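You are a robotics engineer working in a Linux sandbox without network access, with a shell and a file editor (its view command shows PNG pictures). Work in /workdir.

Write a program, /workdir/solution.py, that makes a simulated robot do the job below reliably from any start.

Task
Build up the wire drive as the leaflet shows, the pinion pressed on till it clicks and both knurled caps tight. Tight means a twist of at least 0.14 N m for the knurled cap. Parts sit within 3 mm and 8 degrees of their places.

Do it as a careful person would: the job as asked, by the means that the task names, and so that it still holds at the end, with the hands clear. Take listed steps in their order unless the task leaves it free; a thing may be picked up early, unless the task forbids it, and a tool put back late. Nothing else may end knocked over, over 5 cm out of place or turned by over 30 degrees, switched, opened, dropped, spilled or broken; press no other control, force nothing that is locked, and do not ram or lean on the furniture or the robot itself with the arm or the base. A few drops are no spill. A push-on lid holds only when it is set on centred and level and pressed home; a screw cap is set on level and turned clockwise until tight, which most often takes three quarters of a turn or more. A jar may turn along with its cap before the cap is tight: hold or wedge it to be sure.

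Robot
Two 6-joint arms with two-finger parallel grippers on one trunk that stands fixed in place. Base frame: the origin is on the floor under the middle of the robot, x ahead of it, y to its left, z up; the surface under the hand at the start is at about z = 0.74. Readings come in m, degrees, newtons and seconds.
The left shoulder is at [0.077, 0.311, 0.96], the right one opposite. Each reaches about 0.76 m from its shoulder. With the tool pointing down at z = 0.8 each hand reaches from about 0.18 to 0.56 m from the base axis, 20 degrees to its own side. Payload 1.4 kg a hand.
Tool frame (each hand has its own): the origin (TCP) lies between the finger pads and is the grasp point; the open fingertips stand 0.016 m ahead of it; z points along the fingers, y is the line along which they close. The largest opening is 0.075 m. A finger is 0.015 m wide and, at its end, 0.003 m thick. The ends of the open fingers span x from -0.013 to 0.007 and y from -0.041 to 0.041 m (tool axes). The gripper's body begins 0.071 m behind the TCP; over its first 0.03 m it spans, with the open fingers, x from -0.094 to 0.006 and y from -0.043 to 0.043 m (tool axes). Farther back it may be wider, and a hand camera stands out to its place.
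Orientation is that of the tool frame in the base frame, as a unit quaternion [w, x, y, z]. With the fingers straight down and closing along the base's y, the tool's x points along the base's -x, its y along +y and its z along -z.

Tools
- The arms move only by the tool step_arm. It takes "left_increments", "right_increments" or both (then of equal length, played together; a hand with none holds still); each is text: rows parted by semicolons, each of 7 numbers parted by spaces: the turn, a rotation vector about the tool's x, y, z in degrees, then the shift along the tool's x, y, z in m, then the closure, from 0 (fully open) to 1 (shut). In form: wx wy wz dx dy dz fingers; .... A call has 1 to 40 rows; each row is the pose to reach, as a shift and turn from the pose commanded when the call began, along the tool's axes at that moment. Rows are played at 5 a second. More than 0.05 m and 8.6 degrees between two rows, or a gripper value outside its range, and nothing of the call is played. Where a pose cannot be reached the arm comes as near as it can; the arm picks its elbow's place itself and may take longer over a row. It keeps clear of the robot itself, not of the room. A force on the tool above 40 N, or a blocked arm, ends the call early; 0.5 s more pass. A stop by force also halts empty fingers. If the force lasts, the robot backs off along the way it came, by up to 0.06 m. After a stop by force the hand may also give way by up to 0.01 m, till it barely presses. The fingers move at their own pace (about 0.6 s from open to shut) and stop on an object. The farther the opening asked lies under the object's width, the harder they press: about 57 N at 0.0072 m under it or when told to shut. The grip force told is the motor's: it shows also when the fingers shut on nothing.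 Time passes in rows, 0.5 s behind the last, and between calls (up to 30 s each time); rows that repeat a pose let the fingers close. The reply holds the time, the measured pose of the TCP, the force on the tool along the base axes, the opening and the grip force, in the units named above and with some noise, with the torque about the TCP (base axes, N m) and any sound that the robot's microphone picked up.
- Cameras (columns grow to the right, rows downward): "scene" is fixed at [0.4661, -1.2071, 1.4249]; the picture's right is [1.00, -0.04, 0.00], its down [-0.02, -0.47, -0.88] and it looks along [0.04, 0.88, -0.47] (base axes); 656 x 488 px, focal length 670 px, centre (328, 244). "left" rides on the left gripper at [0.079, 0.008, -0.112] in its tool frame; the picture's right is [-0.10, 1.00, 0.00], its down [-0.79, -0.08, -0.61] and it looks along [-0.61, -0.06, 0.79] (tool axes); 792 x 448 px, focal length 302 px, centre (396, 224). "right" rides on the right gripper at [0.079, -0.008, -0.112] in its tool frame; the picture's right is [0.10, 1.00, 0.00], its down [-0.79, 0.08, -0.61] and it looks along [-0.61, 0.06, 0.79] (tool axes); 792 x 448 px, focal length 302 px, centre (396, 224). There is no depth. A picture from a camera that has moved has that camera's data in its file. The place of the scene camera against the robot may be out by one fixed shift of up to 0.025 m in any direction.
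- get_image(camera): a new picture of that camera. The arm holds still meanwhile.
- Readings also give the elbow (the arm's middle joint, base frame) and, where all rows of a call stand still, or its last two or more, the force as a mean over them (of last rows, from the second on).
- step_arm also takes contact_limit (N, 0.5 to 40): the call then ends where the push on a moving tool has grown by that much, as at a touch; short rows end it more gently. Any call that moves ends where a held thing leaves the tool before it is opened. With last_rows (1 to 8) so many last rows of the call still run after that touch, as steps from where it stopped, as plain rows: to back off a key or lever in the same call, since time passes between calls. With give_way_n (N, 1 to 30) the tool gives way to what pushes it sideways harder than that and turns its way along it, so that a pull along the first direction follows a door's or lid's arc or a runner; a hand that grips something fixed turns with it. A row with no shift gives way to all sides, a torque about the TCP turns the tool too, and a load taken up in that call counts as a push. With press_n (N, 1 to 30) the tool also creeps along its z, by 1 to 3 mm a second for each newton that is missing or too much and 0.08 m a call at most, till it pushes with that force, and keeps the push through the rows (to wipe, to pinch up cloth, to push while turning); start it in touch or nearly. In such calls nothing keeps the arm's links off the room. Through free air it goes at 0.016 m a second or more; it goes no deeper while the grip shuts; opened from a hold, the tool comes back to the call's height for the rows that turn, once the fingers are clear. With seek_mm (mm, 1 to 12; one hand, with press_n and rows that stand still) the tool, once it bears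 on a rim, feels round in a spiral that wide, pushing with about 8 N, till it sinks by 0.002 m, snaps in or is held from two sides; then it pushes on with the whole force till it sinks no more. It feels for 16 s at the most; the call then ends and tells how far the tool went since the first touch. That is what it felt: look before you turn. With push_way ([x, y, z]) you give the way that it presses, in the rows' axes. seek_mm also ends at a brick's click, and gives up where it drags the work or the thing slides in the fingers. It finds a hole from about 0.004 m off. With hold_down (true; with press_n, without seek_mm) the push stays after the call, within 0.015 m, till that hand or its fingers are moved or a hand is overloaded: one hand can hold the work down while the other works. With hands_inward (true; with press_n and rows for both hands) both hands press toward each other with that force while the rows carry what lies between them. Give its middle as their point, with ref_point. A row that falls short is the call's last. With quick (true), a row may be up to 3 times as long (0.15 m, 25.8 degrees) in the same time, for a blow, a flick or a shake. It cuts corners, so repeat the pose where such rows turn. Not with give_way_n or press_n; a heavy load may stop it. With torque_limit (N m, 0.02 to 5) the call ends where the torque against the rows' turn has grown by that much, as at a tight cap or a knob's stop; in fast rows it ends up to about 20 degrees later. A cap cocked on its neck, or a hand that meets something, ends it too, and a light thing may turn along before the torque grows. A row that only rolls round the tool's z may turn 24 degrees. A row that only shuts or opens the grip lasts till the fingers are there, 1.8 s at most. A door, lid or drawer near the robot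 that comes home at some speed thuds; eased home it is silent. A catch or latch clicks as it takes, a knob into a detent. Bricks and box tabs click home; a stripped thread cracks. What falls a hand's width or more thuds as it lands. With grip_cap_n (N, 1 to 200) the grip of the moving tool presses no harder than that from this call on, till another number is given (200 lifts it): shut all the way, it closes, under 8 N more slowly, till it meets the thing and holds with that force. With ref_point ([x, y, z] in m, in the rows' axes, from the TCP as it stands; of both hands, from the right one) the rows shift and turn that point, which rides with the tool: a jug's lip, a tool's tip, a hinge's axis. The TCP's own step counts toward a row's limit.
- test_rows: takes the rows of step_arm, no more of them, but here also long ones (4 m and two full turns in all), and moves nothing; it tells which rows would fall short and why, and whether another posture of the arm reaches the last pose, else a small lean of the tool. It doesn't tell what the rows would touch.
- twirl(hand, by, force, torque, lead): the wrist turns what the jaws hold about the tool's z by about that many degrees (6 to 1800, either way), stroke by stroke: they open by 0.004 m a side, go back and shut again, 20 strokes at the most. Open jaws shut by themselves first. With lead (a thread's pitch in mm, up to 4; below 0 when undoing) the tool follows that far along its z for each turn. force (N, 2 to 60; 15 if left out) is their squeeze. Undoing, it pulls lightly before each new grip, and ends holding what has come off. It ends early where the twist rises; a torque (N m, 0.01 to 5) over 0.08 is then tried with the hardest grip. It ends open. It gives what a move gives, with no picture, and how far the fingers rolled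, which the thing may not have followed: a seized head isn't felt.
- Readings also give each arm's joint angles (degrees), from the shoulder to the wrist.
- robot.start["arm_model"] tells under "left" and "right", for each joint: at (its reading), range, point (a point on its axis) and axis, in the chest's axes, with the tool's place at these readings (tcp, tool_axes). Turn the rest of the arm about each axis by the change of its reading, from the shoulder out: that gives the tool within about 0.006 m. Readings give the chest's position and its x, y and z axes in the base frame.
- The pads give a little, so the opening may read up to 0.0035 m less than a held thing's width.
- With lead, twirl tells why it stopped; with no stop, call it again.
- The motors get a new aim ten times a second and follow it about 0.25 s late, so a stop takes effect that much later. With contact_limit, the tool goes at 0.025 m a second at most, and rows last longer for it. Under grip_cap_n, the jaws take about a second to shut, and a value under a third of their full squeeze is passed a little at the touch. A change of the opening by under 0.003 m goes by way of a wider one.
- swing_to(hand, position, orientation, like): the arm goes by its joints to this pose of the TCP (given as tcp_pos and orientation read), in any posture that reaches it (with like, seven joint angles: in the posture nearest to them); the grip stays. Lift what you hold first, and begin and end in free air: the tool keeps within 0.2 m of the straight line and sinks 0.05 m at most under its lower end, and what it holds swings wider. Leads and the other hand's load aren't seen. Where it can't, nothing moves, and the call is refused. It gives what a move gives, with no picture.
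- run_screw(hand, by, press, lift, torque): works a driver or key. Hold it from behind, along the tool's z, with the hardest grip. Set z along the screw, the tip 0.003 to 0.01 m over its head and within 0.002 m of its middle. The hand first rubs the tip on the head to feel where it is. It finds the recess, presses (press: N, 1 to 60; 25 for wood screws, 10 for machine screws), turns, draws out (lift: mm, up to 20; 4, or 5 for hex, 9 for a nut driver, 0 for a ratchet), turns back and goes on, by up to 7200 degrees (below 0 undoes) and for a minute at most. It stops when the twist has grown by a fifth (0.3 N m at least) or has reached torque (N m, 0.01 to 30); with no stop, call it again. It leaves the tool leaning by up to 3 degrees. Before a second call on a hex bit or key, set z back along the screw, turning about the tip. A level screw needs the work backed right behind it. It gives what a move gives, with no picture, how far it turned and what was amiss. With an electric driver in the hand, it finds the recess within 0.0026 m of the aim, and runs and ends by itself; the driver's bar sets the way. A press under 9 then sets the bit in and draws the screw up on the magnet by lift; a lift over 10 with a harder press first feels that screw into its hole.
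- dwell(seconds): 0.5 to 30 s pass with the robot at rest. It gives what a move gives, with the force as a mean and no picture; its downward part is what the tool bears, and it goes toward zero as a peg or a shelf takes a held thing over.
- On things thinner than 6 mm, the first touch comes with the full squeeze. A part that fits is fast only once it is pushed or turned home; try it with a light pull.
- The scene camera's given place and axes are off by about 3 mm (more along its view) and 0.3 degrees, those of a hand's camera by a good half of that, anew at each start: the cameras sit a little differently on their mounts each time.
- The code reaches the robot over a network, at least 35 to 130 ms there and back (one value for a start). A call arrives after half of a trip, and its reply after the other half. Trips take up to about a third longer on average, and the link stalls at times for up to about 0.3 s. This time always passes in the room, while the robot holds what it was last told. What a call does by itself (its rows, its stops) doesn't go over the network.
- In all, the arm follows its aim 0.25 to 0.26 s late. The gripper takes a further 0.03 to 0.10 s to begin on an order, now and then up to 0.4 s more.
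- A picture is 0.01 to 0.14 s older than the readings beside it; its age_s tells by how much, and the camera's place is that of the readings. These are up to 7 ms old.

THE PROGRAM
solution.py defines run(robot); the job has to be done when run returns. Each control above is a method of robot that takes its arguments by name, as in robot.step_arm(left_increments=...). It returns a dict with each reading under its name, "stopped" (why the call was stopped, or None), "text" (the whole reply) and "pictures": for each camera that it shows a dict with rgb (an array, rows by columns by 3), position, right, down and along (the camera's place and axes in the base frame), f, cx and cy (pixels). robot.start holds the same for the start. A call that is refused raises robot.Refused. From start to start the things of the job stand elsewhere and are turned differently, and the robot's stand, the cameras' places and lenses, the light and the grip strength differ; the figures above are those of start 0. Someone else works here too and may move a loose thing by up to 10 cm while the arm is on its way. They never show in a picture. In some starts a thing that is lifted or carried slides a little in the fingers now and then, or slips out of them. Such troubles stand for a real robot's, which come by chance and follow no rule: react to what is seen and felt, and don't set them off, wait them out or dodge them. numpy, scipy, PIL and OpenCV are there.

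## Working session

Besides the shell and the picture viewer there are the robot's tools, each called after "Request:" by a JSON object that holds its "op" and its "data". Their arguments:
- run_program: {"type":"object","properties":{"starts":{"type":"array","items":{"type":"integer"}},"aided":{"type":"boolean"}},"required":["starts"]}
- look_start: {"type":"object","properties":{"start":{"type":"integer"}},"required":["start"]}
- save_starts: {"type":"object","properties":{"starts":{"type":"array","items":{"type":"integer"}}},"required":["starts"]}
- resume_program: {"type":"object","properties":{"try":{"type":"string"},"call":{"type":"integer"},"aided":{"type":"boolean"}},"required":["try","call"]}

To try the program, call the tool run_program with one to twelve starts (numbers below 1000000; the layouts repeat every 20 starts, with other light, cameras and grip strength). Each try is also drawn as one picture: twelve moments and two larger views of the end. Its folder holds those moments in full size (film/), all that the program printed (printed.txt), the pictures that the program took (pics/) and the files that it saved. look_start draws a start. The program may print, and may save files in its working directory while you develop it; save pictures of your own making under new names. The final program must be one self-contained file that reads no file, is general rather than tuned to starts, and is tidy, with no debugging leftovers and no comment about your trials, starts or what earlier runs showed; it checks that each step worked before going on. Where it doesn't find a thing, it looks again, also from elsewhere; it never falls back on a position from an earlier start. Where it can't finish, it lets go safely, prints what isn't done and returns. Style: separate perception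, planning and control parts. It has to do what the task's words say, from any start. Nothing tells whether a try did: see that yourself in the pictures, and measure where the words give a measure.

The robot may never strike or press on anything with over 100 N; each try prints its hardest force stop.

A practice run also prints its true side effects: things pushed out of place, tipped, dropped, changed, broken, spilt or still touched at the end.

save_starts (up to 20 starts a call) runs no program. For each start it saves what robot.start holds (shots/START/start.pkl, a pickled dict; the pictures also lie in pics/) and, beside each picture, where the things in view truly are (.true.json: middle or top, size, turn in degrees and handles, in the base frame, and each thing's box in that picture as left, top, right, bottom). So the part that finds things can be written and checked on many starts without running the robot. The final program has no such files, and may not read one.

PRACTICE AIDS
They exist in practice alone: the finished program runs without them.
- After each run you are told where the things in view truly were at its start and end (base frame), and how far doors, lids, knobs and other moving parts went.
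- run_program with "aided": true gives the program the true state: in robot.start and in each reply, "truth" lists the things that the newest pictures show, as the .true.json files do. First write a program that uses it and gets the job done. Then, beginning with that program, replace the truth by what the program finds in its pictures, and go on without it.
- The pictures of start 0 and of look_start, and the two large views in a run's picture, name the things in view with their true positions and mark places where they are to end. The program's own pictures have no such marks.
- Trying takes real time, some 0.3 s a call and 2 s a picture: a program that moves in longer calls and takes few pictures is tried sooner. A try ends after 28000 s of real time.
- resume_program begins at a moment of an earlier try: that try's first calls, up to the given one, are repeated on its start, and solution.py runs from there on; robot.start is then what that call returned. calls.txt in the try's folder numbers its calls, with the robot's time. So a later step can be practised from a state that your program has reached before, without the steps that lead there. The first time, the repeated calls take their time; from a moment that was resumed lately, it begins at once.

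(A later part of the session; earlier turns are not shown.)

```bash
cd /workdir && cat src/f_*.py src/g_*.py
```

```text
# ----------------------------------------------------------------------------
# The arms' kinematics, and their calibration against the housing.
# Joint angles are in radians here.
# ----------------------------------------------------------------------------

def tool_rotation(yaw, tilt, lean=0.0):
    """Fingers down, then tilted so that they point ahead, leaned sideways, and turned to the yaw."""
    return turn_z(yaw) @ turn((np.radians(lean), 0, 0)) @ turn((0, -np.radians(tilt), 0)) @ np.diag([-1.0, 1.0, -1.0])


class Chain:
    """One arm's joints. Every method takes one posture or an array of them."""

    USED = [0, 1, 3, 4, 5, 6]
    ELBOW = 2

    def __init__(self, start, side):
        model = start["arm_model"][side]
        chest = pose(start["chest position"], Rotation.from_matrix(np.transpose(start["chest axes"])).as_matrix())
        self.rest = np.radians(model["at"])[self.USED]
        self.low, self.high = np.radians(model["range"])[self.USED].T
        self.axes = unit(np.array(model["axis"])[self.USED]) @ chest[:3, :3].T
        self.points = apply(chest, model["point"])[self.USED]
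        self.end = chest @ pose(model["tcp"], Rotation.from_matrix(np.transpose(model["tool_axes"])).as_matrix())
        self.twists = np.zeros((6, 4, 4))
        self.twists[:, :3, :3] = np.cross(np.eye(3)[None], self.axes[:, None])
        self.twists[:, :3, 3] = -np.cross(self.axes, self.points)
        self.shoulder = self.points[0]

    def forward(self, angles):
        """The tool's pose, and each joint's axis and a point on it."""
        change = (np.asarray(angles) - self.rest)[..., None, None]
        moves = np.eye(4) + np.sin(change) * self.twists + (1 - np.cos(change)) * (self.twists @ self.twists)
        for joint in range(1, 6):
            moves[..., joint, :, :] = moves[..., joint - 1, :, :] @ moves[..., joint, :, :]
        axes = (moves[..., :3, :3] @ self.axes[..., None])[..., 0]
        points = (moves[..., :3, :3] @ self.points[..., None])[..., 0] + moves[..., :3, 3]
        return moves[..., 5, :, :] @ self.end, axes, points

    def tool(self, angles):
        return self.forward(angles)[0]

    def solve(self, targets, guess=None):
        """The postures for an array of tool poses, and which of them were reached."""
        targets, lever = np.asarray(targets), 0.2
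        if guess is None:
            offset = targets[:, :2, 3] - self.shoulder[:2]
            bearing = np.arctan2(offset[:, 1], offset[:, 0])
            heading = np.arctan2(-targets[:, 0, 1], targets[:, 1, 1])
            guess = np.tile(np.radians([0.0, 45, 70, 55, 90, 0]), (len(targets), 1))
            guess[:, 0], guess[:, 5] = bearing, np.radians(wrap(np.degrees(bearing - heading)))
        postures, open_ = np.broadcast_to(guess, (len(targets), 6)).copy(), np.arange(len(targets))
        for _ in range(16):
            tools, axes, points = self.forward(postures[open_])
            twist = np.cross(tools[:, :3, :3], targets[open_, :3, :3], axis=1).sum(2) / 2
            miss = np.c_[targets[open_, :3, 3] - tools[:, :3, 3], lever * twist]
            rates = np.concatenate([np.cross(axes, tools[:, None, :3, 3] - points), lever * axes], axis=2)
            step = np.linalg.solve(rates @ rates.transpose(0, 2, 1) + 2e-5 * np.eye(6), rates @ miss[..., None])[..., 0]
            postures[open_] += step / np.maximum(1.0, np.abs(step).max(1, keepdims=True) / 0.4)
            postures[:, self.ELBOW] = np.maximum(postures[:, self.ELBOW], np.radians(22))
            open_ = open_[np.abs(miss).max(1) > 2e-5]
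            if not len(open_):
                break
        return postures, np.abs(self.tool(postures) - targets).max((1, 2)) < 3e-4

    def room(self, angles):
        """How many degrees a posture keeps from the joints' limits and from a straight elbow."""
        limits = np.minimum(angles - self.low, self.high - angles).min(-1)
        return np.minimum(np.degrees(limits), np.degrees(angles[..., self.ELBOW]) - 30)

    def loads(self, angles):
        """The joints' torques under the arm's own weight, in N m."""
        tool, axes, points = self.forward(angles)
        arm = (points[..., 1:4, :] + points[..., 2:5, :]) / 2
        wrist = points[..., 5:, :] + np.array([[0], [0.06]]) * tool[..., None, :3, 2]
        levers = np.concatenate([arm, wrist], axis=-2)[..., None, :, :] - points[..., None, :]
        masses = np.triu(np.ones((6, 5)), -1) * (1.4, 1.0, 0.45, 0.4, 0.6)
        return np.sum(np.cross(np.sum(levers * masses[..., None], axis=-2), -9.81 * UP) * axes, axis=-1)


class Calibration:
    """Estimates the housing's pose together with how each arm differs from its readings: an offset
    and a sag under load for each joint, and a shift of the tool. It takes and gives poses in the
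    housing's frame; until that is sighted, the middle of the search area stands in for it."""

    MEAN = np.r_[np.zeros(6), np.radians([0, 0, 0.1, 0.05, 0.25, 0]), np.zeros(3)]
    DEVIATION = np.r_[np.radians([1.5, 1.5, 1.5, 2.5, 2.5, 3]), np.radians([1e-3, 0.06, 0.15, 0.2, 0.2, 1e-3]),
                      np.full(3, 2 * MM)]
    PLAY = spread(0.6, 0.18)

    def __init__(self, chains):
        self.chains, self.sightings = chains, []
        self.columns = {side: np.arange(15) + 15 * i for i, side in enumerate(chains)}
        self.errors = np.tile(self.MEAN, 2)
        self.housing = level_pose(SEARCH_MIDDLE)
        self.covariance = None

    def offsets(self, side, loads):
        errors = self.errors[self.columns[side]]
        return errors[:6] + errors[6:12] * loads

    def shift(self, side):
        return pose(self.errors[self.columns[side]][12:])

    def tools(self, side, angles):
        """The tool's true poses at these readings."""
        chain = self.chains[side]
        return inverse(self.housing) @ chain.tool(angles + self.offsets(side, chain.loads(angles))) @ self.shift(side)

    def sensitivity(self, side, angles, loads):
        """The tool's true pose in the base frame, and how it changes with the errors."""
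        tool, axes, points = self.chains[side].forward(angles + self.offsets(side, loads))
        tool = tool @ self.shift(side)
        joints = np.vstack([(np.cross(axes, tool[:3, 3] - points) @ tool[:3, :3]).T, (axes @ tool[:3, :3]).T])
        rates = np.zeros((6, 36))
        rates[:, self.columns[side]] = np.hstack([joints, joints * loads, np.eye(6, 3)])
        return tool, rates

    def readings_for(self, side, tools, guess=None):
        """The joint readings at which the tool truly stands at these poses, and which can be reached."""
        chain = self.chains[side]
        angles, reached = chain.solve(self.housing @ np.asarray(tools) @ inverse(self.shift(side)), guess)
        return angles - self.offsets(side, chain.loads(angles - self.offsets(side, chain.loads(angles)))), reached

    def doubt(self, side, angles):
        """The covariance of the housing's pose as seen from the tool."""
        tool, rates = self.sensitivity(side, angles, self.chains[side].loads(angles))
        seen = inverse(tool) @ self.housing
        rates = carrier(seen) @ rates
        rates[:, 30:] = -np.eye(6)
        return rates @ self.covariance @ rates.T + carried(self.PLAY, seen)

    def add(self, side, angles, seen, covariance):
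        """Takes in the housing's pose as seen in the tool's frame."""
        weight = np.linalg.inv(4 * covariance + carried(self.PLAY, seen))
        if not self.sightings:
            self.housing = self.housing @ self.tools(side, angles) @ seen
        self.sightings.append((side, angles, self.chains[side].loads(angles), seen, weight))
        stiffness = np.r_[np.tile(self.DEVIATION, 2), 1, 1, 1, np.radians([0.05, 0.05]), 1] ** -2
        for round_ in range(3 if len(self.sightings) < 14 else 2):
            information = np.diag(stiffness)
            tilt = np.cross(UP, self.housing[2, :3])
            pull = stiffness * np.r_[np.tile(self.MEAN, 2) - self.errors, 0, 0, 0, tilt[:2], 0]
            for hand, posture, loads, sight, weight in self.sightings:
                tool, rates = self.sensitivity(hand, posture, loads)
                rates, miss = carrier(sight) @ rates, step_between(self.housing, tool @ sight)
                rates[:, 30:] = -np.eye(6)
                if round_:
                    weight = weight / max(1.0, miss @ weight @ miss / 20)
                information += rates.T @ weight @ rates
                pull -= rates.T @ weight @ miss
            self.covariance = np.linalg.inv(information)
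            step = self.covariance @ pull
            self.errors, self.housing = self.errors + step[:30], nudged(self.housing, step[30:])


# ----------------------------------------------------------------------------
# Planning: what stands where, grips that suit both ends of a part's way,
# and paths around things. All poses are in the housing's frame.
# ----------------------------------------------------------------------------

PAD = np.array([0, 0, 11.5 * MM])
TILTS = (-30, -20, -10, 0, 8, 14, 20, 25, 30, 35, 40, 44)
LEAST_PLAY = 5 * MM


class Scene:
    """What is believed to stand where."""

    def __init__(self):
        self.loose, self.fitted, self.holders = [], [], {}

    def loose_of(self, kind):
        return [part for part in self.loose if part.kind is kind]

    def unfitted(self, kind):
        return sum(step[0] is kind for step in STEPS) - sum(part.kind is kind for part in self.fitted)

    def fixtures(self):
        """The housing, first, with what is fitted to it, as (shape, pose)."""
        return [(HOUSING, np.eye(4))] + [(part.kind.shape, part.frame) for part in self.fitted]

    def things(self, without=None):
        holders = [(HOLDER, frame) for frame in self.holders.values()]
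        return self.fixtures() + holders + [(part.kind.shape, part.frame) for part in self.loose if part is not without]

    def admit(self, new):
        """Takes in a sighting, unless it is faint or a better one stands against it."""
        kind = new.kind
        if new.score < 0.2 or any(kind.shape.meets(new.frame, *fixture) for fixture in self.fixtures()):
            return
        known = next((part for part in self.loose if part.is_like(new)), None)
        if known:
            if new.score / new.distance > known.score / max(known.distance, 0.2):
                known.frame, known.distance = new.frame, new.distance
            known.score = max(known.score, new.score)
            new = known
        else:
            rivals = [part for part in self.loose if part.meets(new) or new.meets(part)]
            kin = [part for part in self.loose_of(kind) if part not in rivals]
            if len(kin) >= self.unfitted(kind) and new.score < 0.45:
                rivals.append(min(kin, key=lambda part: part.score))
            if any(part.score >= new.score for part in rivals):
                return
            log('  new', kind.name, '%.2f' % new.score, mm(new.frame[:3, 3]), round(yaw_of(new.frame)), [part.kind.name for part in rivals]) #D
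            self.loose = [part for part in self.loose if part not in rivals] + [new]
        if kind.rest:
            self.holders[kind] = new.frame


class Terrain:
    """The heights of things on a millimetre grid, widened by several margins."""

    MARGINS = (1, 2, 3, 4, 6, 10, 15)
    CORNER = WORK_AREA[0]

    def __init__(self, things):
        heights = np.full(np.round((WORK_AREA[1] - self.CORNER) / MM).astype(int), BENCH, np.float32)
        for shape, frame in things:
            for planes, _, _, corners in shape.solids:
                cells = (apply(frame, corners)[:, :2] - self.CORNER) / MM
                low, high = (np.clip(edge, 0, heights.shape).astype(int) for edge in (cells.min(0), cells.max(0) + 1))
                normals = planes[:, :3] @ frame[:3, :3].T
                places = (np.moveaxis(np.mgrid[low[0]:high[0], low[1]:high[1]], 0, -1) + 0.5) * MM + self.CORNER
                rises = np.where(np.abs(normals[:, 2]) < 1e-4, 1e-4, normals[:, 2])
                levels = (normals @ frame[:3, 3] - planes[:, 3] - places @ normals[:, :2].T) / rises
                top, bottom = levels[..., rises > 0].min(-1), levels[..., rises < 0].max(-1)
                patch = heights[low[0]:high[0], low[1]:high[1]]
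                patch[...] = np.where(top > bottom, np.maximum(patch, top), patch)
        self.maps, self.highest = [], heights.max()
        for growth in np.diff((0,) + self.MARGINS):
            span = np.arange(-growth, growth + 1)
            reach = growth + (0.5 if len(self.maps) % 2 else 0.2)
            heights = cv2.dilate(heights, np.uint8(np.hypot(span, span[:, None]) <= reach))
            self.maps.append(heights)

    def clearance(self, frames, cloud, above=np.inf):
        """The widest margin that the cloud keeps at each pose, in m; 0 if none.
        Upward it need keep no more than `above`."""
        points = np.float32(frames[:, None, :3, 3]) + np.float32(cloud) @ np.float32(frames[:, :3, :3]).transpose(0, 2, 1)
        owner, index = np.nonzero(points[..., 2] < self.highest + self.MARGINS[-1] * MM)
        points = points[owner, index]
        cells = np.clip(((points[:, :2] - self.CORNER) / MM).astype(int), 0, np.array(self.maps[0].shape) - 1)
        result, heights = np.full(len(frames), self.MARGINS[-1] * MM), points[:, 2]
        for level in reversed(range(len(self.MARGINS))):
            near = heights < self.maps[level][cells[:, 0], cells[:, 1]] + min(self.MARGINS[level] * MM, above)
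            owner, cells, heights = owner[near], cells[near], heights[near]
            result[owner] = self.MARGINS[level - 1] * MM if level else 0.0
        return result


class Grip:
    """A hold with the hand's yaw and tilt, and so the tool's pose in the part's frame."""

    def __init__(self, hold, yaw, tilt):
        self.hold, self.yaw, self.tilt = hold, yaw, tilt
        rotation = tool_rotation(yaw, tilt)
        self.tool = pose(hold.middle - rotation @ PAD, rotation)


class Move:
    """One hand takes a part with a grip, as if it stood at `source`, and brings it to `target`."""

    def __init__(self, side, grip, source, target, cost):
        self.side, self.grip, self.source, self.target, self.cost = side, grip, source, target, cost


def backed_off(tools, distance):
    """Tool poses drawn back, half along the vertical and half along their fingers."""
    result = np.array(tools)
    result[..., :3, 3] += distance * unit(UP - result[..., :3, 2])
    return result


def spun(kind, frame, step=10):
    """The poses in which a part looks as it does in this one."""
    return np.array([frame @ level_pose((0, 0, 0), spin) for spin in (range(0, 360, step) if kind.is_round else [0])])


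class Planner:
    def __init__(self, calibration):
        self.calibration = calibration

    def postures(self, side, tools):
        """The postures for these tool poses, and the room each leaves: below 0 if out of reach."""
        angles, reached = self.calibration.readings_for(side, tools)
        return angles, np.where(reached, self.calibration.chains[side].room(angles), -99.0)

    def strain(self, side, tools, rise):
        """What it costs to work at each pose and to rise from it; infinite if out of reach."""
        costs = np.full(len(tools), np.inf)
        slant = np.degrees(np.arccos(np.clip(-tools[:, 2, 2], -1, 1)))
        hopeful = np.flatnonzero(slant < 62)
        if len(hopeful):
            angles, room = self.postures(side, tools[hopeful])
            good = room >= 2
            hopeful, angles, room = hopeful[good], angles[good], room[good]
        if len(hopeful):
            room = np.minimum(room, self.postures(side, tools[hopeful] + pose(UP * rise) - np.eye(4))[1])
            wrist = np.degrees(np.abs(angles[:, 4:] - (np.pi / 2, 0))) @ (0.05, 0.02)
            costs[hopeful] = np.where(room < 2, np.inf, 0.8 * np.maximum(12 - room, 0) + wrist)
        return costs + 0.1 * slant + 0.3 * np.maximum(slant - 35, 0)

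    @staticmethod
    def crowding(tools, opening, terrain):
        """What it costs to come so near to things; infinite if the hand would touch one."""
        cloud = hand_cloud(opening)
        body = cloud[:, 2] < -45 * MM
        free = terrain.clearance(tools, cloud[body]) - 2 * MM
        for back in (0, 12 * MM, 25 * MM):
            free = np.minimum(free, terrain.clearance(backed_off(tools, back), cloud[~body], 0.8 * MM))
        return np.where(free < 0.5 * MM, np.inf, 3.0 * np.maximum(4 - free / MM, 0))

    def costs(self, side, frames, grips, rise, terrain):
        """The cost of each grip at each pose of a part, as an array of grips by poses."""
        tools = (frames[None] @ np.array([grip.tool for grip in grips])[:, None]).reshape(-1, 4, 4)
        costs = self.strain(side, tools, rise)
        for hold in {grip.hold for grip in grips}:
            chosen = np.repeat([grip.hold is hold for grip in grips], len(frames)) & np.isfinite(costs)
            costs[chosen] += hold.cost / 2 + self.crowding(tools[chosen], hold.width + min(hold.play, LEAST_PLAY), terrain)
        return costs.reshape(len(grips), len(frames))

    def opening(self, tool, hold, terrain):
        """How wide to open: so that the fingers keep as far from the part as from its neighbours."""
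        for play in np.arange(hold.play, LEAST_PLAY, -2 * MM):
            cloud = hand_cloud(hold.width + play)
            if terrain.clearance(tool[None], cloud[cloud[:, 2] > -45 * MM], 0.0)[0] >= min(play / 2, 3 * MM):
                return hold.width + play
        return hold.width + min(hold.play, LEAST_PLAY)

    def ends(self, kind, frame, rise, terrain):
        """For each hand and grip that suits a part at this pose: the cost, and the pose as spun for it."""
        grips = GRIPS[kind]
        frames, ends = spun(kind, frame), {}
        for side in self.calibration.chains:
            for grip, costs in zip(grips, self.costs(side, frames, grips, rise, terrain)):
                if np.isfinite(costs.min()):
                    ends[side, grip] = costs.min(), frames[costs.argmin()]
        return ends

    @staticmethod
    def direct(takings, settings):
        """The cheapest move between two ends, or None."""
        moves = [Move(*key, takings[key][1], settings[key][1], takings[key][0] + settings[key][0])
                 for key in takings if key in settings]
        return min(moves, key=lambda move: move.cost, default=None)

    def relay(self, kind, takings, settings, spots, terrain):
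        """The move to one of the spots on the bench that makes for the cheapest way in two moves, or None."""
        frames = np.array([level_pose(spot, yaw) for spot in spots for yaw in range(0, 360, 20)])

        def tables(ends):
            for side in self.calibration.chains:
                grips = sorted((grip for hand, grip in ends if hand == side), key=lambda grip: ends[side, grip][0])[:4]
                for grip in grips:
                    yield (side, grip), ends[side, grip][0] + self.costs(side, frames, [grip], HOVER, terrain)[0]

        firsts, seconds = dict(tables(takings)), dict(tables(settings))
        if not firsts or not seconds:
            return None
        onward = np.min(list(seconds.values()), axis=0)
        if kind.is_round:
            onward = np.repeat(onward.reshape(len(spots), -1).min(1), len(frames) // len(spots))
        moves = []
        for key, costs in firsts.items():
            source = takings[key][1]
            costs = costs + onward + 20 * np.linalg.norm(frames[:, :3, 3] - source[:3, 3], axis=1)
            moves.append(Move(*key, source, frames[costs.argmin()], costs.min()))
        return min((move for move in moves if np.isfinite(move.cost)), key=lambda move: move.cost, default=None)

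    def stroke(self, kind, frame, terrain):
        """The hand, grip and tool poses for the longest clockwise turn of a round part about its axis."""
        frames = np.array([frame @ level_pose((0, 0, 0), -spin) for spin in range(0, 720, 6)])
        grips, strokes = [grip for grip in GRIPS[kind] if grip.hold is kind.holds[0]], []
        for side in self.calibration.chains:
            for grip, costs in zip(grips, np.tile(self.costs(side, frames[:60], grips, HOVER, terrain), 2)):
                postures = self.postures(side, frames @ grip.tool)[0]
                smooth = np.r_[np.abs(np.diff(postures, axis=0)).max(1) < 0.5, False]
                for first in np.flatnonzero(costs[:60] < 12):
                    count = min(np.argmin((costs[first:] < 12) & smooth[first:]), 28)
                    if count > 3:
                        arc = slice(first, first + count)
                        strokes.append((costs[arc].mean() - count, side, grip, frames[arc] @ grip.tool))
        return min(strokes, key=lambda stroke: stroke[0])[1:] if strokes else None

    def lifted(self, side, tool, height):
        """The posture with the tool raised, and drawn toward the shoulder if its reach calls for it."""
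        shoulder = apply(inverse(self.calibration.housing), self.calibration.chains[side].shoulder)
        inward = unit((shoulder - tool[:3, 3]) * (1, 1, 0))
        angles, room = self.postures(side, [shifted(tool, UP * height + inward * pull) for pull in np.arange(0, 0.15, 0.01)])
        return angles[np.argmax(room >= 0)] if np.any(room >= 0) else None

    def route(self, side, angles, goal, cloud, terrain, descent=0.0):
        """Postures that lead to the goal, clear of the terrain, or None. It rises no higher than it
        must, and comes down on the goal from `descent` above at least."""
        start = self.calibration.tools(side, angles)
        (last,), (room,) = self.postures(side, [goal])
        if room < -6:
            return None
        ends = np.array([start, goal])
        snug = terrain.clearance(ends, cloud)
        rises = (0.0, 0.02, 0.045, 0.08, 0.12, 0.17, 0.23)
        firsts = {rise: self.lifted(side, start, rise) if rise else angles for rise in rises}
        seconds = {rise: self.lifted(side, goal, max(rise, descent)) if rise + descent else last for rise in rises}

        def is_clear(first, second):
            steps = np.linspace(first, second, 2 + int(np.degrees(np.abs(second - first).max()) / 1.5))
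            tools = self.calibration.tools(side, steps)
            away = np.linalg.norm(tools[:, None, :3, 3] - ends[:, :3, 3], axis=2)
            needed = np.minimum((snug - 2.5 * MM + 0.12 * away).min(1), 14 * MM)
            return np.all(terrain.clearance(tools, cloud) >= needed)

        firsts = {rise: via for rise, via in firsts.items() if via is not None and is_clear(angles, via)}
        seconds = {rise: via for rise, via in seconds.items() if via is not None and is_clear(via, last)}
        for up, down in sorted(itertools.product(firsts, seconds), key=sum):
            if is_clear(firsts[up], seconds[down]):
                return np.array([firsts[up], seconds[down], last])
        return None


GRIPS = {kind: [Grip(hold, yaw, tilt) for hold in kind.holds for yaw in hold.yaws for tilt in TILTS] for kind, _ in STEPS}
```

```bash
cd /workdir && cat src/h_*.py src/i_*.py
```

```text
# ----------------------------------------------------------------------------
# Control: the arms with their grippers and cameras
# ----------------------------------------------------------------------------

class Trouble(Exception):
    """Something did not go as planned."""


def camera_pose(picture):
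    axes = np.transpose([picture["right"], picture["down"], picture["along"]])
    return pose(picture["position"], Rotation.from_matrix(axes).as_matrix())


class Hand:
    """`reading` and `command` are the tool's poses as the robot has them; `tool` is its true pose in
    the housing's frame, with the `correction` from the last picture. `held` is the pose of the
    `load` in the tool's frame."""

    ROW_TURN, MOST_ROWS = 7.5, 40
    REST_ERROR = 0.6 * MM

    def __init__(self, robot, side, calibration):
        self.robot, self.side, self.calibration = robot, side, calibration
        self.chain = calibration.chains[side]
        self.opening, self.load, self.hold, self.held = FULL_OPENING, None, None, None
        self.note(robot.start)
        self.command, self.drift, self.correction = self.reading, self.REST_ERROR ** 2, np.eye(4)
        picture = robot.start["pictures"][side]
        self.stated_mount = self.mount = inverse(self.reading) @ camera_pose(picture)
        self.fingers_found = False
        self.find_fingers(picture)

    def note(self, reply):
        w, x, y, z = reply[self.side + "_orientation"]
        self.angles = np.radians(reply[self.side + "_joint angles"])[Chain.USED]
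        self.note_pose(pose(reply[self.side + "_tcp_pos"], Rotation.from_quat([x, y, z, w]).as_matrix()))
        self.gap, self.force = reply[self.side + "_finger_gap"], np.array(reply[self.side + "_force"])
        self.torque = np.array(reply[self.side + "_wrist_torque"])
        self.stopped, self.text = reply["stopped"], reply["text"]

    def note_pose(self, reading):
        self.reading = reading
        self.angles = self.chain.solve([reading], self.angles)[0][0]

    @property
    def tool(self):
        return self.correction @ self.calibration.tools(self.side, self.angles)

    @property
    def load_frame(self):
        return self.tool @ self.held

    def burden(self):
        """What the hand holds, as a list of (shape, pose)."""
        return [(self.load.kind.shape, self.load_frame)] if self.load else []

    def cloud(self):
        carried_along = [apply(self.held, self.load.kind.shape.cloud)] if self.load else []
        return np.vstack([hand_cloud(max(self.gap, self.opening))] + carried_along)

    def find_fingers(self, picture):
        """Corrects the camera's place on the gripper by where the fingers show in its picture."""
        doubt = carried(spread(1.5, 0.05), inverse(self.stated_mount))
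        fit = search_shape(View(picture, self.stated_mount), finger_pair(self.gap), [np.eye(4)], doubt)
        log('fingers %.2f' % fit.score, mmd(np.eye(4), fit.frame)) #D
        if fit.score > 0.7:
            self.mount, self.fingers_found = inverse(fit.frame) @ self.stated_mount, True

    def photograph(self):
        picture = self.robot.get_image(camera=self.side)["pictures"][self.side]
        self.note_pose(camera_pose(picture) @ inverse(self.stated_mount))
        if not self.fingers_found and self.opening == FULL_OPENING:
            self.find_fingers(picture)
        return picture

    def view_of(self, picture, things=(), tool=None):
        """A picture of this hand's camera, with the hand and these (shape, pose) as its screens."""
        tool = self.tool if tool is None else tool
        screens = fingers_at(tool, self.gap) + [(PALM, tool)] + list(things)
        return View(picture, tool @ self.mount, [(shape, frame, 1.2 * MM) for shape, frame in screens])

    def play(self, readings, free=False, **options):
        """Sends the arm through these poses, one a row, and tells whether it got to the end.
        `free` says that it ends up touching nothing."""
        closure = np.clip(1 - self.opening / FULL_OPENING, 0, 1)
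        for first in range(0, len(readings), self.MOST_ROWS):
            batch = readings[first:first + self.MOST_ROWS]
            steps = [step_between(self.command, reading) for reading in batch]
            rows = ";".join(" ".join(f"{v:.5f}" for v in (*np.degrees(s[3:]), *s[:3], closure)) for s in steps)
            self.note(self.robot.step_arm(**{self.side + "_increments": rows}, **options))
            log('   ', self.side[0], 'rows', len(batch), options or '', 'miss', mm(self.reading[:3, 3] - batch[-1][:3, 3]), 'F', self.force, 'T', self.torque * 100, 'gap %.1f' % (self.gap * 1e3), extra(self)) #D
            self.track([self.command] + batch, free)
            if self.load and not self.opening and (self.gap < self.hold.width / 3 or "left the tool" in self.text):
                self.load = None
                raise Trouble("the part slipped out of the fingers")
            if self.stopped:
                return False
        return True

    def track(self, path, free):
        """Keeps up with the commanded pose, which rows are steps from and which no reading tells."""
        if not self.stopped:
            self.command = path[-1]
            self.drift += (0.01 * distance_between(path[0], path[-1])[0]) ** 2 + (0.15 * MM) ** 2
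            gain = free * self.drift / (self.drift + self.REST_ERROR ** 2)
            self.command, self.drift = blend(self.command, self.reading, gain), (1 - gain) * self.drift
        elif "row's line" in self.stopped:
            passed = [blend(a, b, share) for a, b in zip(path, path[1:]) for share in np.linspace(0, 1, 9)]
            self.command = min(passed, key=lambda frame: np.dot(distance_between(frame, self.reading), (1, MM)))
            self.drift += self.REST_ERROR ** 2
        else:
            self.command, self.drift = self.reading, self.REST_ERROR ** 2

    def follow(self, postures, pace=35 * MM):
        """Moves through free air along straight lines in joint space, easing in and out."""
        corners = np.vstack([self.angles, postures])
        fine = np.vstack([np.linspace(a, b, 20, endpoint=False) for a, b in zip(corners, corners[1:])] + [corners[-1]])
        tools = self.chain.tool(fine)
        moves = np.array([distance_between(a, b) for a, b in zip(tools, tools[1:])])
        progress = np.r_[0, np.cumsum(np.maximum(moves[:, 0] / pace, moves[:, 1] / self.ROW_TURN))]
        lengths = np.r_[0.4, np.ones(int(np.ceil(progress[-1]))), 0.45, 0.15, 0.0]
        marks = np.cumsum(lengths) / lengths.sum() * progress[-1]
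        rows = self.chain.tool(np.transpose([np.interp(marks, progress, joint) for joint in fine.T]))
        return self.play(list(rows), free=True)

    def line(self, *targets, pace=8 * MM, turn_pace=5.0, **options):
        """Moves the tool along straight lines through these true poses."""
        postures, reached = self.calibration.readings_for(self.side, inverse(self.correction) @ targets, self.angles)
        if not reached.all():
            raise Trouble("a pose is out of reach")
        corners, rows = [self.command] + list(self.chain.tool(postures)), []
        for start, end in zip(corners, corners[1:]):
            count = 1 + int(np.max(np.divide(distance_between(start, end), (pace, turn_pace))))
            rows += [blend(start, end, (k + 1) / count) for k in range(count)]
        return self.play(rows, **options)

    def carry(self, *frames, **options):
        """Moves the load along straight lines through these poses."""
        return self.line(*(frame @ inverse(self.held) for frame in frames), **options)

    def relax(self):
        """Takes the strain out of the arm."""
        self.line(self.tool, pace=4 * MM)

    def set_opening(self, opening, **options):
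        self.opening = opening
        self.play([self.command], **options)

    def heard(self, *sounds):
        return any(sound in line for line in self.text.splitlines() if line.startswith("heard") for sound in sounds)


class Rig:
    """Both hands. One works at a time, while the other waits out of its way."""

    PARKING = ((0.25, 0.46, 1.0), 20, 0)

    def __init__(self, robot):
        self.calibration = Calibration({side: Chain(robot.start, side) for side in ("right", "left")})
        self.hands = {side: Hand(robot, side, self.calibration) for side in self.calibration.chains}
        self.scene, self.planner, self.active = Scene(), Planner(self.calibration), None

    def terrain(self, without=None):
        return Terrain(self.scene.things(without))

    def station(self, hand, position, yaw, tilt, midline=0.0):
        """A pose that is given in the base frame for the left hand, and mirrored for the right."""
        x, y, z = position
        if hand.side == "right":
            y, yaw = midline - y, -yaw
        return inverse(self.calibration.housing) @ pose((x, y, z), tool_rotation(yaw, tilt))

    def travel(self, hand, goal, descent=0.0):
        if self.active is not hand:
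            self.park()
        self.active, hand.correction = hand, np.eye(4)
        postures = self.planner.route(hand.side, hand.angles, goal, hand.cloud(), self.terrain(), descent)
        if postures is None:
            raise Trouble("there is no free path")
        if not hand.follow(postures):
            raise Trouble("the arm met something on its way")

    def park(self):
        if self.active:
            self.travel(self.active, self.station(self.active, *self.PARKING))
        self.active = None


# ----------------------------------------------------------------------------
# Perception: looking with the hands' cameras, and keeping the scene up to date
# ----------------------------------------------------------------------------

class Surveyor:
    # Poses of the left hand in the base frame: position, yaw and tilt.
    LOOKOUTS = [((0.36, 0.10, 0.99), -15, 5), ((0.42, 0.01, 0.89), -35, 30), ((0.53, 0.13, 0.93), -70, 18),
                ((0.50, 0.24, 0.96), 0, 22), ((0.36, 0.29, 0.98), 0, 0), ((0.52, 0.33, 0.87), -25, 35)]
    MIDLINE = -0.05

    def __init__(self, rig):
        self.rig, self.scene, self.calibration = rig, rig.scene, rig.calibration

    def observe(self, hand):
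        """Takes a picture, and refines the calibration and the hand's pose by the housing in it."""
        picture, hand.correction = hand.photograph(), np.eye(4)
        view = hand.view_of(picture, self.scene.things()[1:] + hand.burden())
        if self.calibration.sightings:
            fit = search_shape(view, HOUSING, [np.eye(4)], 4 * self.calibration.doubt(hand.side, hand.angles), 4)
        else:
            fit = find_housing(view)
        log('  housing %.2f %d' % (fit.score, fit.count), mmd(np.eye(4), fit.frame)) #D
        if fit.score > 0.55 and fit.count > 60:
            seen = inverse(hand.tool) @ fit.frame
            self.calibration.add(hand.side, hand.angles, seen, fit.covariance)
            hand.correction = inverse(hand.tool @ seen)
        keep(hand, picture, self.scene) #D
        return picture

    def survey(self, hand):
        """Looks over this hand's half of the bench."""
        pictures = []
        for lookout in self.LOOKOUTS:
            hand.opening = FULL_OPENING
            self.rig.travel(hand, self.rig.station(hand, *lookout, self.MIDLINE))
            pictures.append((self.observe(hand), hand.angles))
        if not self.calibration.sightings:
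            raise Trouble("the housing was not found")
        for picture, angles in pictures:
            self.take_stock(hand, picture, self.calibration.tools(hand.side, angles))

    def take_stock(self, hand, picture, tool=None, area=WORK_AREA):
        """Enters the loose parts that a picture shows in the scene, and strikes out those that are gone."""
        palette = Palette(hand.view_of(picture, self.scene.fixtures(), tool))
        sightings = []
        for part in list(self.scene.loose):
            if hand.view_of(picture, self.scene.things(part), tool).shows_well(part.kind.shape, part.frame):
                sightings.append(sight_part(palette, part.kind, [part.frame]))
                if sightings[-1].score < 0.12:
                    log('  gone', part.kind.name, mm(part.frame[:3, 3]), '%.2f' % sightings[-1].score) #D
                    self.scene.loose.remove(part)
        for kind in filter(self.scene.unfitted, dict(STEPS)):
            for guesses in palette.guesses(kind, area, 4):
                if not any(sure.score > 0.55 and sure.meets(Part(kind, guesses[0])) for sure in sightings):
                    sightings.append(sight_part(palette, kind, guesses))
        for sighting in sorted(sightings, key=lambda sighting: -sighting.score):
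            self.scene.admit(sighting)

    def locate(self, hand, part, reach, look_around=False):
        """Measures a loose part's pose from close by; it is within `reach` mm and degrees of where it was."""
        picture = self.observe(hand)
        hand.correction = np.eye(4)
        if look_around:
            self.take_stock(hand, picture, area=part.middle[:2] + np.array([[-0.16], [0.16]]))
            if part not in self.scene.loose:
                raise Trouble("the part is no longer where it was")
        view = hand.view_of(picture, self.scene.things(part))
        prior = part.frame
        fit = search_shape(view, part.kind.shape, [prior], resting_doubt(prior, reach))
        log('  locate %.2f %d' % (fit.score, fit.count), mmd(prior, fit.frame), truly(part.kind, fit.frame)) #D
        if fit.score < 0.4:
            self.scene.loose.remove(part)
            raise Trouble("the part is no longer where it was")
        part.frame = slid_to(prior, fit.frame)
        hand.correction = part.frame @ inverse(fit.frame)

    def measure_load(self, hand):
        """Finds how the load sits in the fingers, where it may have slid."""
        view = hand.view_of(self.observe(hand), self.scene.things())
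        shape, prior = hand.load.kind.shape, hand.load_frame
        pinch = inverse(pose(PAD)) @ hand.held
        steady = fit_shape([view], shape, prior, carried(spread(0.6, (0.5, 0.7, 0.7)), pinch), blurs=(2, 1.2, 0.8))
        slid = search_shape(view, shape, [prior], carried(spread((4, 0.7, 4), (1, 8, 3)), pinch))
        fit = slid if slid.score > steady.score + 0.08 else steady
        log('  held %.2f %.2f %d' % (steady.score, slid.score, steady.count), mmd(prior, steady.frame), mmd(prior, slid.frame), 'SLID' * (fit is slid), truly(hand.load.kind, fit.frame)) #D
        hand.held = inverse(hand.tool) @ fit.frame

    def inspect(self, hand, kind, frame):
        """The fit of a part that should sit at this pose."""
        view = hand.view_of(self.observe(hand), self.scene.things())
        near = fit_shape([view], kind.shape, frame, spread(1, (0.7, 0.7, 3)))
        far = search_shape(view, kind.shape, [frame], spread(4, 6))
        fit = far if far.score > near.score + 0.08 else near
        log('  inspect %.2f %.2f %d' % (near.score, far.score, near.count), mmd(frame, near.frame), mmd(frame, far.frame), truly(kind, frame)) #D
        return fit
```

```bash
cd /workdir && cat src/j_*.py src/k_*.py devlog.py exp_cap.py build.py ed.py kv.py t3.py res.py
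```

```text
# ----------------------------------------------------------------------------
# Control: picking parts up, setting them down and fitting them
# ----------------------------------------------------------------------------

class Fitter:
    LOOK_DISTANCE = 45 * MM
    # Where to aim, in mm from a seat, at each try to get a part onto it.
    AIMS = ((-0.5, 0), (-0.5, 0), (-2, 0), (1.2, 0), (-0.5, 1.6), (-0.5, -1.6), (-3, 0))

    def __init__(self, rig, surveyor):
        self.rig, self.surveyor, self.scene, self.planner = rig, surveyor, rig.scene, rig.planner

    def approach(self, part, move):
        """Brings the hand to where it sees the part closely, and looks."""
        hand, tool = self.rig.hands[move.side], move.source @ move.grip.tool
        hand.opening = self.planner.opening(tool, move.grip.hold, self.rig.terrain(part))
        self.rig.travel(hand, backed_off(tool, self.LOOK_DISTANCE))
        self.surveyor.locate(hand, part, 5, look_around=True)

    def pick(self, part, move):
        hand, hold = self.rig.hands[move.side], move.grip.hold

        def source():
            return part.kind.spun_like(part.frame, move.source)

        hand.opening = self.planner.opening(source() @ move.grip.tool, hold, self.rig.terrain(part))
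        hand.line(backed_off(source() @ move.grip.tool, 22 * MM), free=True)
        self.surveyor.locate(hand, part, 2)
        target = source() @ move.grip.tool
        hand.line(backed_off(target, 14 * MM), target, pace=4 * MM, contact_limit=15)
        miss = distance_between(hand.tool, target)[0]
        log('  at grip', mmd(target, hand.tool)) #D
        if miss < 3.5 * MM:
            opening = hand.opening
            hand.set_opening(0.0)
            if abs(hand.gap + 1.3 * MM - hold.width) < 2.5 * MM:
                self.scene.loose.remove(part)
                hand.load, hand.hold, hand.held = part, hold, inverse(hand.tool) @ source()
                hand.held[1, 3] = inverse(move.grip.tool)[1, 3]
                self.surveyor.measure_load(hand)
                hand.line(raised(hand.tool, part.rise), pace=5 * MM, free=True, contact_limit=25)
                return
            hand.set_opening(opening)
        self.withdraw(hand)
        raise Trouble("the fingers missed the part")

    def withdraw(self, hand):
        hand.line(backed_off(hand.tool, 8 * MM), backed_off(hand.tool, 32 * MM), pace=6 * MM, free=True)

    def release(self, hand):
        """Lets go of the load and draws back. Returns where the load was left."""
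        hand.relax()
        part, frame, hand.load = hand.load, hand.load_frame, None
        hand.set_opening(self.planner.opening(hand.tool, hand.hold, self.rig.terrain()))
        self.withdraw(hand)
        part.frame = frame
        return part

    def put_down(self, hand, frame):
        self.rig.travel(hand, raised(frame, HOVER) @ inverse(hand.held))
        self.surveyor.measure_load(hand)
        hand.correction = np.eye(4)
        hand.carry(raised(frame, 5 * MM), raised(frame, -3 * MM), pace=3 * MM, contact_limit=12)
        self.scene.loose.append(self.release(hand))

    def align(self, hand, aim):
        """Brings the load to just over its pin or slot."""
        entry = hand.load.kind.entry
        for _ in range(3):
            hand.carry(raised(aim, entry + 8 * MM), raised(aim, entry + 4 * MM), pace=3 * MM, free=True)
            self.surveyor.measure_load(hand)
            log('  aligned', mmd(aim, hand.load_frame)) #D
            if np.linalg.norm((hand.load_frame - aim)[:2, 3]) < 1.3 * MM and lean_of(hand.load_frame) < 2:
                return

    def enter(self, hand, seat):
        """Gets the load onto its pin or into its slot, trying around the place if it lands on the rim."""
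        kind = hand.load.kind
        self.rig.travel(hand, raised(seat, kind.entry + HOVER) @ inverse(hand.held))
        self.surveyor.measure_load(hand)
        for offset in self.AIMS:
            aim = shifted(seat, np.r_[offset, 0] * MM)
            self.align(hand, aim)
            hand.carry(raised(aim, kind.entry - 5.5 * MM), pace=2 * MM, contact_limit=14)
            self.surveyor.measure_load(hand)
            across, height = np.linalg.norm((hand.load_frame - seat)[:2, 3]), (hand.load_frame - seat)[2, 3]
            log('  entered', mmd(seat, hand.load_frame)) #D
            if across < 1.6 * MM and height < kind.entry - 1 * MM if kind is CAP else height < kind.entry - 2.5 * MM:
                return
            hand.line(raised(hand.tool, 6 * MM), pace=3 * MM, free=True)
        raise Trouble("the part does not go onto its seat")

    def press_home(self, hand, seat):
        """Presses harder step by step till the load clicks."""
        for depth in (2, 5, 8, 11, 14):
            hand.carry(raised(seat, -depth * MM), pace=2 * MM, contact_limit=30)
            if hand.heard("snap", "click"):
                return
        raise Trouble("the pinion did not click home")

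    def fit(self, hand, seat):
        kind = hand.load.kind
        self.enter(hand, seat @ level_pose((0, 0, 0), 3 * kind.swing))
        if kind is PINION:
            self.press_home(hand, seat)
        elif kind is CAP:
            self.tighten(hand, seat)
        else:
            low = raised(seat, -1.5 * MM)
            hand.carry(low @ level_pose((0, 0, 0), 3 * kind.swing), pace=3 * MM, contact_limit=15)
            if kind.swing:
                hand.carry(raised(seat, 0.5 * MM) @ level_pose((0, 0, 0), -kind.swing), turn_pace=1.5)
        log('  down', mmd(seat, hand.load_frame)) #D
        part = self.release(hand)
        fit = self.surveyor.inspect(hand, kind, seat)
        length, angle = distance_between(seat, fit.frame)
        part.frame = fit.frame
        if fit.score > 0.4 and length < 2.5 * MM and angle < 5:
            self.scene.fitted.append(part)
            return
        if fit.score > 0.4:
            self.scene.loose.append(part)
        raise Trouble("the part does not sit right")

    def tighten(self, hand, seat):
        raise SystemExit


# ----------------------------------------------------------------------------
# The job: survey the bench, then fetch and fit each part in the leaflet's order
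# ----------------------------------------------------------------------------

class Job:
    MOST_ATTEMPTS = 8

    def __init__(self, robot):
        self.rig = Rig(robot)
        self.scene, self.planner = self.rig.scene, self.rig.planner
        self.surveyor = Surveyor(self.rig)
        self.fitter = Fitter(self.rig, self.surveyor)

    def survey(self):
        for hand in self.rig.hands.values():
            self.surveyor.survey(hand)
        for part in self.scene.loose: log('have', part.kind.name, '%.2f' % part.score, mm(part.frame[:3, 3]), round(yaw_of(part.frame)), truly(part.kind, part.frame)) #D

    def plan(self, parts, seat):
        """The cheapest move that brings one of these parts to the seat, or else nearer to that."""
        plans = []
        for part in parts:
            terrain, kind = self.rig.terrain(part), part.kind
            takings = self.planner.ends(kind, part.frame, part.rise, terrain)
            settings = self.planner.ends(kind, seat, kind.entry + HOVER, terrain)
            plans.append((self.planner.direct(takings, settings), part))
        plans = [plan for plan in plans if plan[0]]
        if not plans:
            raise Trouble("no grip suits the part")
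        return min(plans, key=lambda plan: plan[0].cost)

    def attempt(self, kind, seat):
        if not self.scene.loose_of(kind):
            self.survey()
        move, part = self.plan(self.scene.loose_of(kind), seat)
        log('STEP', kind.name, move.side, 'hold', kind.holds.index(move.grip.hold), move.grip.yaw, move.grip.tilt, 'yaws', round(yaw_of(move.source)), round(yaw_of(move.target)), 'cost', round(move.cost), clock()) #D
        self.fitter.approach(part, move)
        self.fitter.pick(part, move)
        self.fitter.fit(self.rig.hands[move.side], move.target)

    def do_step(self, kind, seat):
        for _ in range(self.MOST_ATTEMPTS):
            try:
                return self.attempt(kind, seat)
            except Trouble as trouble:
                log('TROUBLE', kind.name, trouble) #D
                if self.rig.active and self.rig.active.load:
                    raise
        raise Trouble("too many attempts")


def run(robot):
    job = Job(robot)
    job.survey()
    for kind, position in STEPS:
        job.do_step(kind, pose(np.array(position) * MM))
    job.rig.park()
import pickle,os,time,copy
_n=[0];_t0=time.process_time();_now=[0];_calls=[0]
np.set_printoptions(precision=1,suppress=True,linewidth=200)
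def log(*a):
    with open('log.txt','a') as f: print(*a,file=f)
def clock(): return 'call %d t=%.0f cpu=%.0f'%(_calls[0],_now[0],time.process_time()-_t0)
def mm(v): return np.round(np.asarray(v)*1e3,1)
def mmd(a,b):
    if a is None:return ''
    s=np.r_[b[:3,3]-a[:3,3],turn_vector(b@inverse(a))];return '[%.1f %.1f %.1f|%.1f %.1f %.1f]'%(*s[:3]*1e3,*np.degrees(s[3:]))
def extra(h):
    t=' ## '.join(l for l in h.text.split('\n') if "joints allow" not in l and not l.startswith(('time_s','left_','right_','chest','truth','stops so far')))
    return t.replace('the force on the tool changed by as much as was asked','LIMIT').replace('; the commanded pose now lies on the row\'s line, as far along as the tool got','')[:300]
_rig=[None];_ri=Rig.__init__
def _init(s,r): _rig[0]=s;_ri(s,r)
Rig.__init__=_init
def keep(hand,picture,scene):
    _n[0]+=1;log('  pic',_n[0],clock())
    st=dict(calibration=hand.calibration,loose=[(p.kind.name,p.frame,p.score) for p in scene.loose],fitted=[(p.kind.name,p.frame) for p in scene.fitted],holders={k.name:f for k,f in scene.holders.items()})
    pic={**picture,'rgb':cv2.imencode('.png',np.asarray(picture['rgb']))[1]}
    pickle.dump(dict(picture=pic,side=hand.side,tool=hand.tool,mount=hand.mount,gap=hand.gap,angles=hand.angles,held=hand.held,load=hand.load and hand.load.kind.name,truth=_truth[0],call=_calls[0],
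      hands={s:{k:getattr(h,k) for k in ('command','drift','mount','stated_mount','opening','fingers_found')} for s,h in _rig[0].hands.items()},correction=hand.correction,opening=hand.opening,hold=hand.load and hand.load.kind.holds.index(hand.hold),cal={k:v for k,v in hand.calibration.__dict__.items() if k!='chains'},
      **{k:v for k,v in st.items() if k!='calibration'}),open('k%03d.pkl'%_n[0],'wb'))
class Spy:
    def __init__(s,r):
        s.r=r;s.start=r.start;s.Refused=r.Refused;_truth[0]=r.start.get('truth');pickle.dump(dict(r.start),open('start.pkl','wb'))
    def __getattr__(s,n):
        def call(**k):
            out=getattr(s.r,n)(**k);_calls[0]+=1;_now[0]=out.get('time_s',_now[0])
            if out.get('truth') is not None and n=='get_image': _truth[0]=out['truth']
            return out
        return call
_truth=[None];_run=run
def run(robot):
    try: return _run(Spy(robot))
    except BaseException:
        import traceback;log(traceback.format_exc());print(traceback.format_exc()[-400:])
    finally: log('END',clock())
def truly(kind,frame):
    """true offset of the nearest part of this kind from the frame"""
    best=''
    key={'drive gear':'gear','inlet pressure arm':'inlet','outlet pressure arm':'outlet'}.get(kind.name,kind.name);d0=1
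    half={PINION:10.3,GEAR:11,ROLL:6,CAP:8.3,BLUE_GUIDE:8.7,BRASS_GUIDE:8.7,INLET_ARM:16.3,OUTLET_ARM:16.3,TENSIONER:11}[kind]*MM
    for t in _truth[0] or ():
        if key in t['name']:
            yaw=0 if kind.is_round else wrap(t['yaw']+90)
            off={INLET_ARM:(0.0122,-0.0292,0),OUTLET_ARM:(0.0122,0.0292,0),TENSIONER:(-0.0445,0,0)}.get(kind,(0,0,0))
            p=np.array(t['centre'])+turn_z(yaw)@off-(0.52,-0.05,0.808+half)-frame[:3,3]
            if np.linalg.norm(p[:2])<d0: d0=np.linalg.norm(p[:2]);best='TRUE %s yaw %.0f tilt %s'%(mm(p),wrap(t['yaw']+90),t.get('tilt'))
    return best
def experiment(job,hand):
    seat=pose((0,0.032,0.022));F=job.fitter;L=job.surveyor;rig=job.rig
    def state(tag):
        lag=np.degrees(turn_vector(hand.command@inverse(hand.reading)))
        log('CAP',tag,'yaw %.1f'%yaw_of(hand.tool@inverse(grip.tool)),mm((hand.tool@inverse(grip.tool))[:3,3]-seat[:3,3]),'lag',np.round(lag,2),'Tz %.0f'%(hand.torque[2]*100),'F',hand.force,extra(hand),truly(CAP,seat),clock())
    part=F.release(hand);terrain=rig.terrain();job.scene.fitted.append(part)
    side,grip,tools=job.planner.stroke(CAP,seat,terrain);hand=rig.hands[side];z=5.5*MM;hand.opening=0.034
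    log('CAP stroke',side,grip.tilt,len(tools))
    rig.travel(hand,backed_off(raised(tools[0],z),0.025));L.observe(hand)
    hand.line(raised(tools[0],z),pace=4*MM,free=True)
    for stroke in range(16):
        hand.set_opening(0.0,grip_cap_n=15);state('begin')
        hand.line(*[raised(t,z-1.25*MM*k*6/360) for k,t in enumerate(tools)][1:],turn_pace=7,torque_limit=0.25);stop=hand.stopped
        z=max(0,z-1.25*MM*len(tools)*6/360);hand.photograph();state('end')
        hand.set_opening(0.034)
        hand.line(*[raised(t,z) for t in tools[::-1] if yaw_of(t@inverse(hand.tool))>0 or not stop],turn_pace=7,free=True)
        if stop or (stroke>2 and abs(_truth[0] and 0)) : break
        if z<=0 and stroke>12: break
    L.observe(hand)
    for cap in (6,10,15,20,30,200):
        hand.line(raised(tools[0],0),free=True);hand.set_opening(0.0,grip_cap_n=cap);state('cap %d'%cap)
        for a in range(2,21,2):
            hand.line(turned_about(tools[0],seat[:3,3],turn_z(-a)));state('step')
            if hand.torque[2]>0.9:break
        hand.photograph();state('after');hand.set_opening(0.034)
    F.withdraw(hand);L.inspect(hand,CAP,seat)
import glob,sys
src=''.join(open(f).read() for f in sorted(glob.glob('/workdir/src/*.py')))
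if 'final' in sys.argv: src=''.join(l for l in src.splitlines(True) if not l.rstrip().endswith('#D'))
else:
    src+='\n'+open('/workdir/devlog.py').read()
    for a in sys.argv[1:]: src+='\n'+open(a).read()
compile(src,'s','exec');open('/workdir/solution.py','w').write(src)
def sub(f,a,b,n=1):
    s=open(f).read();assert s.count(a)>=1,(f,a);open(f,'w').write(s.replace(a,b) if n==0 else s.replace(a,b,n))
def between(f,a,b,new):
    s=open(f).read();i=s.index(a);j=s.index(b,i) if b else len(s);open(f,'w').write(s[:i]+new+s[j:])
"""kv.py run n n n ... [-o overlay] [-f full] [-c x,y,z crop at point] : contact sheet of kept pictures"""
from dev2 import *
import _all
_all.log=lambda *a:None;_all.mm=lambda v:np.round(np.asarray(v)*1e3,1);_all.mmd=lambda a,b:'';_all.keep=lambda *a:None;_all.truly=lambda *a:'';_all.clock=lambda:''
mm=_all.mm
def mmd(a,b):
    s=np.r_[b[:3,3]-a[:3,3],turn_vector(b@inverse(a))];return '[%.1f %.1f %.1f|%.1f %.1f %.1f]'%(*s[:3]*1e3,*np.degrees(s[3:]))
KN={k.name:k for k,_ in STEPS}
def kload(run,n):
    d=pickle.load(open(glob.glob(f'/workdir/runs/{run}')[0]+f'/k{int(n):03d}.pkl','rb'))
    d['picture']['rgb']=cv2.imdecode(d['picture']['rgb'],cv2.IMREAD_COLOR);return d
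def kscene(d):
    S=Scene();S.loose=[Part(KN[n],f,s) for n,f,s in d['loose']];S.fitted=[Part(KN[n],f) for n,f in d['fitted']];S.holders={KN[n]:f for n,f in d['holders'].items()};return S
def kview(d,things=()):
    T=d['tool'];return View(d['picture'],T@d['mount'],[(s,f,1.2*MM) for s,f in fingers_at(T,d['gap'])+[(PALM,T)]+list(things)])
if __name__=='__main__':
    a=sys.argv[1:];over='-o' in a;full='-f' in a;at=[np.array(eval(x[2:]))*MM for x in a if x.startswith('-c')];sc=([int(x[2:]) for x in a if x.startswith('-s')]+[3])[0]
    a=[x for x in a if x[0]!='-'];ims=[];run=None
    for x in a:
        if '_' in x: run=x;continue
        d=kload(run,x);v=kview(d)
        items=[]
        if over:
            items=[t for t in kscene(d).things() if t[0] is not HOLDER]
            if d['load']: items.append((KN[d['load']].shape,d['tool']@d['held']))
        if full: im=draw(v,items,1)
        else:
            im=draw(v,items,sc);c=v.project(at[0] if at else apply(d['tool'],[0,0,0.018]));cx,cy=int((792-c[0])*sc),int((448-c[1])*sc)
            im=np.pad(im,((240,240),(320,320),(0,0)));cx=np.clip(cx,0,792*sc);cy=np.clip(cy,0,448*sc);im=im[cy+30:cy+450,cx+40:cx+600].copy()
        ims.append(label(im,f'{run} {x}'))
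    sheet(ims,min(2 if full else 3,len(ims)),'/workdir/v/a.png')
from dev2 import *
L=pickle.load(open('layouts.pkl','rb'));start=pickle.load(open('runs/007_start0/start.pkl','rb'))
C=Calibration({s:Chain(start,s) for s in('left','right')});C.housing=HTRUE;P=Planner(C)
def nm(m): return '%s h%d y%d t%d c%.0f'%(m.side[0],[h for k in GRIPS if m.grip in GRIPS[k] for h in k.holds].index(m.grip.hold),m.grip.yaw,m.grip.tilt,m.cost) if m else 'NONE'
for n in map(int,sys.argv[1:]):
    S=Scene();S.loose=tparts(L[n]);S.holders=[p.frame for p in S.loose if p.kind.rest];o=[];t=time.time()
    for kind,pos in STEPS:
        seat=pose(np.array(pos)*MM);opts=[]
        for p in S.loose:
            if p.kind is kind:
                T=Terrain(S.things(p));a,b=P.ends(kind,p.frame,HOVER,T),P.ends(kind,seat,kind.entry+HOVER,T);opts.append((P.direct(a,b),p,a,b,T))
        if not opts: continue
        m,p,a,b,T=min(opts,key=lambda x:x[0].cost if x[0] else 999)
        s=kind.name.split()[0][:3]+kind.name.split()[-1][:1]+':'+nm(m)
        if not m or m.cost>30:
            spots=[x for x in grid(np.array([(-0.18,-0.36),(0.08,0.42)]),0.06,BENCH) if T.clearance(pose(x)[None],grid(np.array([(-.04,-.04),(.041,.041)]),0.01,0.005),0)[0]>0.01]
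            s+=' (%d/%d relay %s)'%(len(a),len(b),nm(P.relay(kind,a,b,spots,T)))
        o.append(s);S.loose.remove(p);p.frame=seat;S.fitted.append(p)
    print(n,'%.0fs'%(time.time()-t),' | '.join(o))
"""res.py run pic exp.py : builds a solution that restores the state at that picture and calls experiment(job,hand)"""
import sys,pickle,base64,subprocess
run,n,exp=sys.argv[1:4]
d=pickle.load(open(f'runs/{run}/k{int(n):03d}.pkl','rb'));d.pop('picture')
try: st=pickle.load(open(f'runs/{run}/start.pkl','rb'))
except Exception: raise
st={k:st[k] for k in ('arm_model','chest position','chest axes')}
open('_res.py','w').write(f'''
import base64
def _run(robot):
    d,st=pickle.loads(base64.b64decode({base64.b64encode(pickle.dumps((d,st)))!r}))
    KN={{k.name:k for k,_ in STEPS}}
    r=robot.r.step_arm(**{{d['side']+'_increments':'0 0 0 0 0 0 %f'%(1-d['opening']/FULL_OPENING)}})
    fake=dict(position=[0,0,0],right=[1,0,0],down=[0,1,0],along=[0,0,1])
    robot.start={{**r,**st,'pictures':dict(left=fake,right=fake)}};ff=Hand.find_fingers;Hand.find_fingers=lambda *a:None
    job=Job(robot);Hand.find_fingers=ff;job.rig.calibration.__dict__.update(d['cal']);S=job.scene
    S.loose=[Part(KN[n],f,s,0.25) for n,f,s in d['loose']];S.fitted=[Part(KN[n],f) for n,f in d['fitted']];S.holders={{KN[n]:f for n,f in d['holders'].items()}}
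    for s,h in job.rig.hands.items(): h.__dict__.update(d['hands'][s])
    h=job.rig.active=job.rig.hands[d['side']];h.correction=d['correction'];_calls[0]=d['call']+1
    if d['load']: h.load=Part(KN[d['load']],d['tool']@d['held']);h.held=d['held'];h.hold=h.load.kind.holds[d['hold']]
    pickle.dump({{**pickle.load(open('start.pkl','rb')),**st}},open('start.pkl','wb'))
    experiment(job,h)
''')
subprocess.run(['python','build.py','_res.py',exp]);print('resume',run,'call',d['call'])
```

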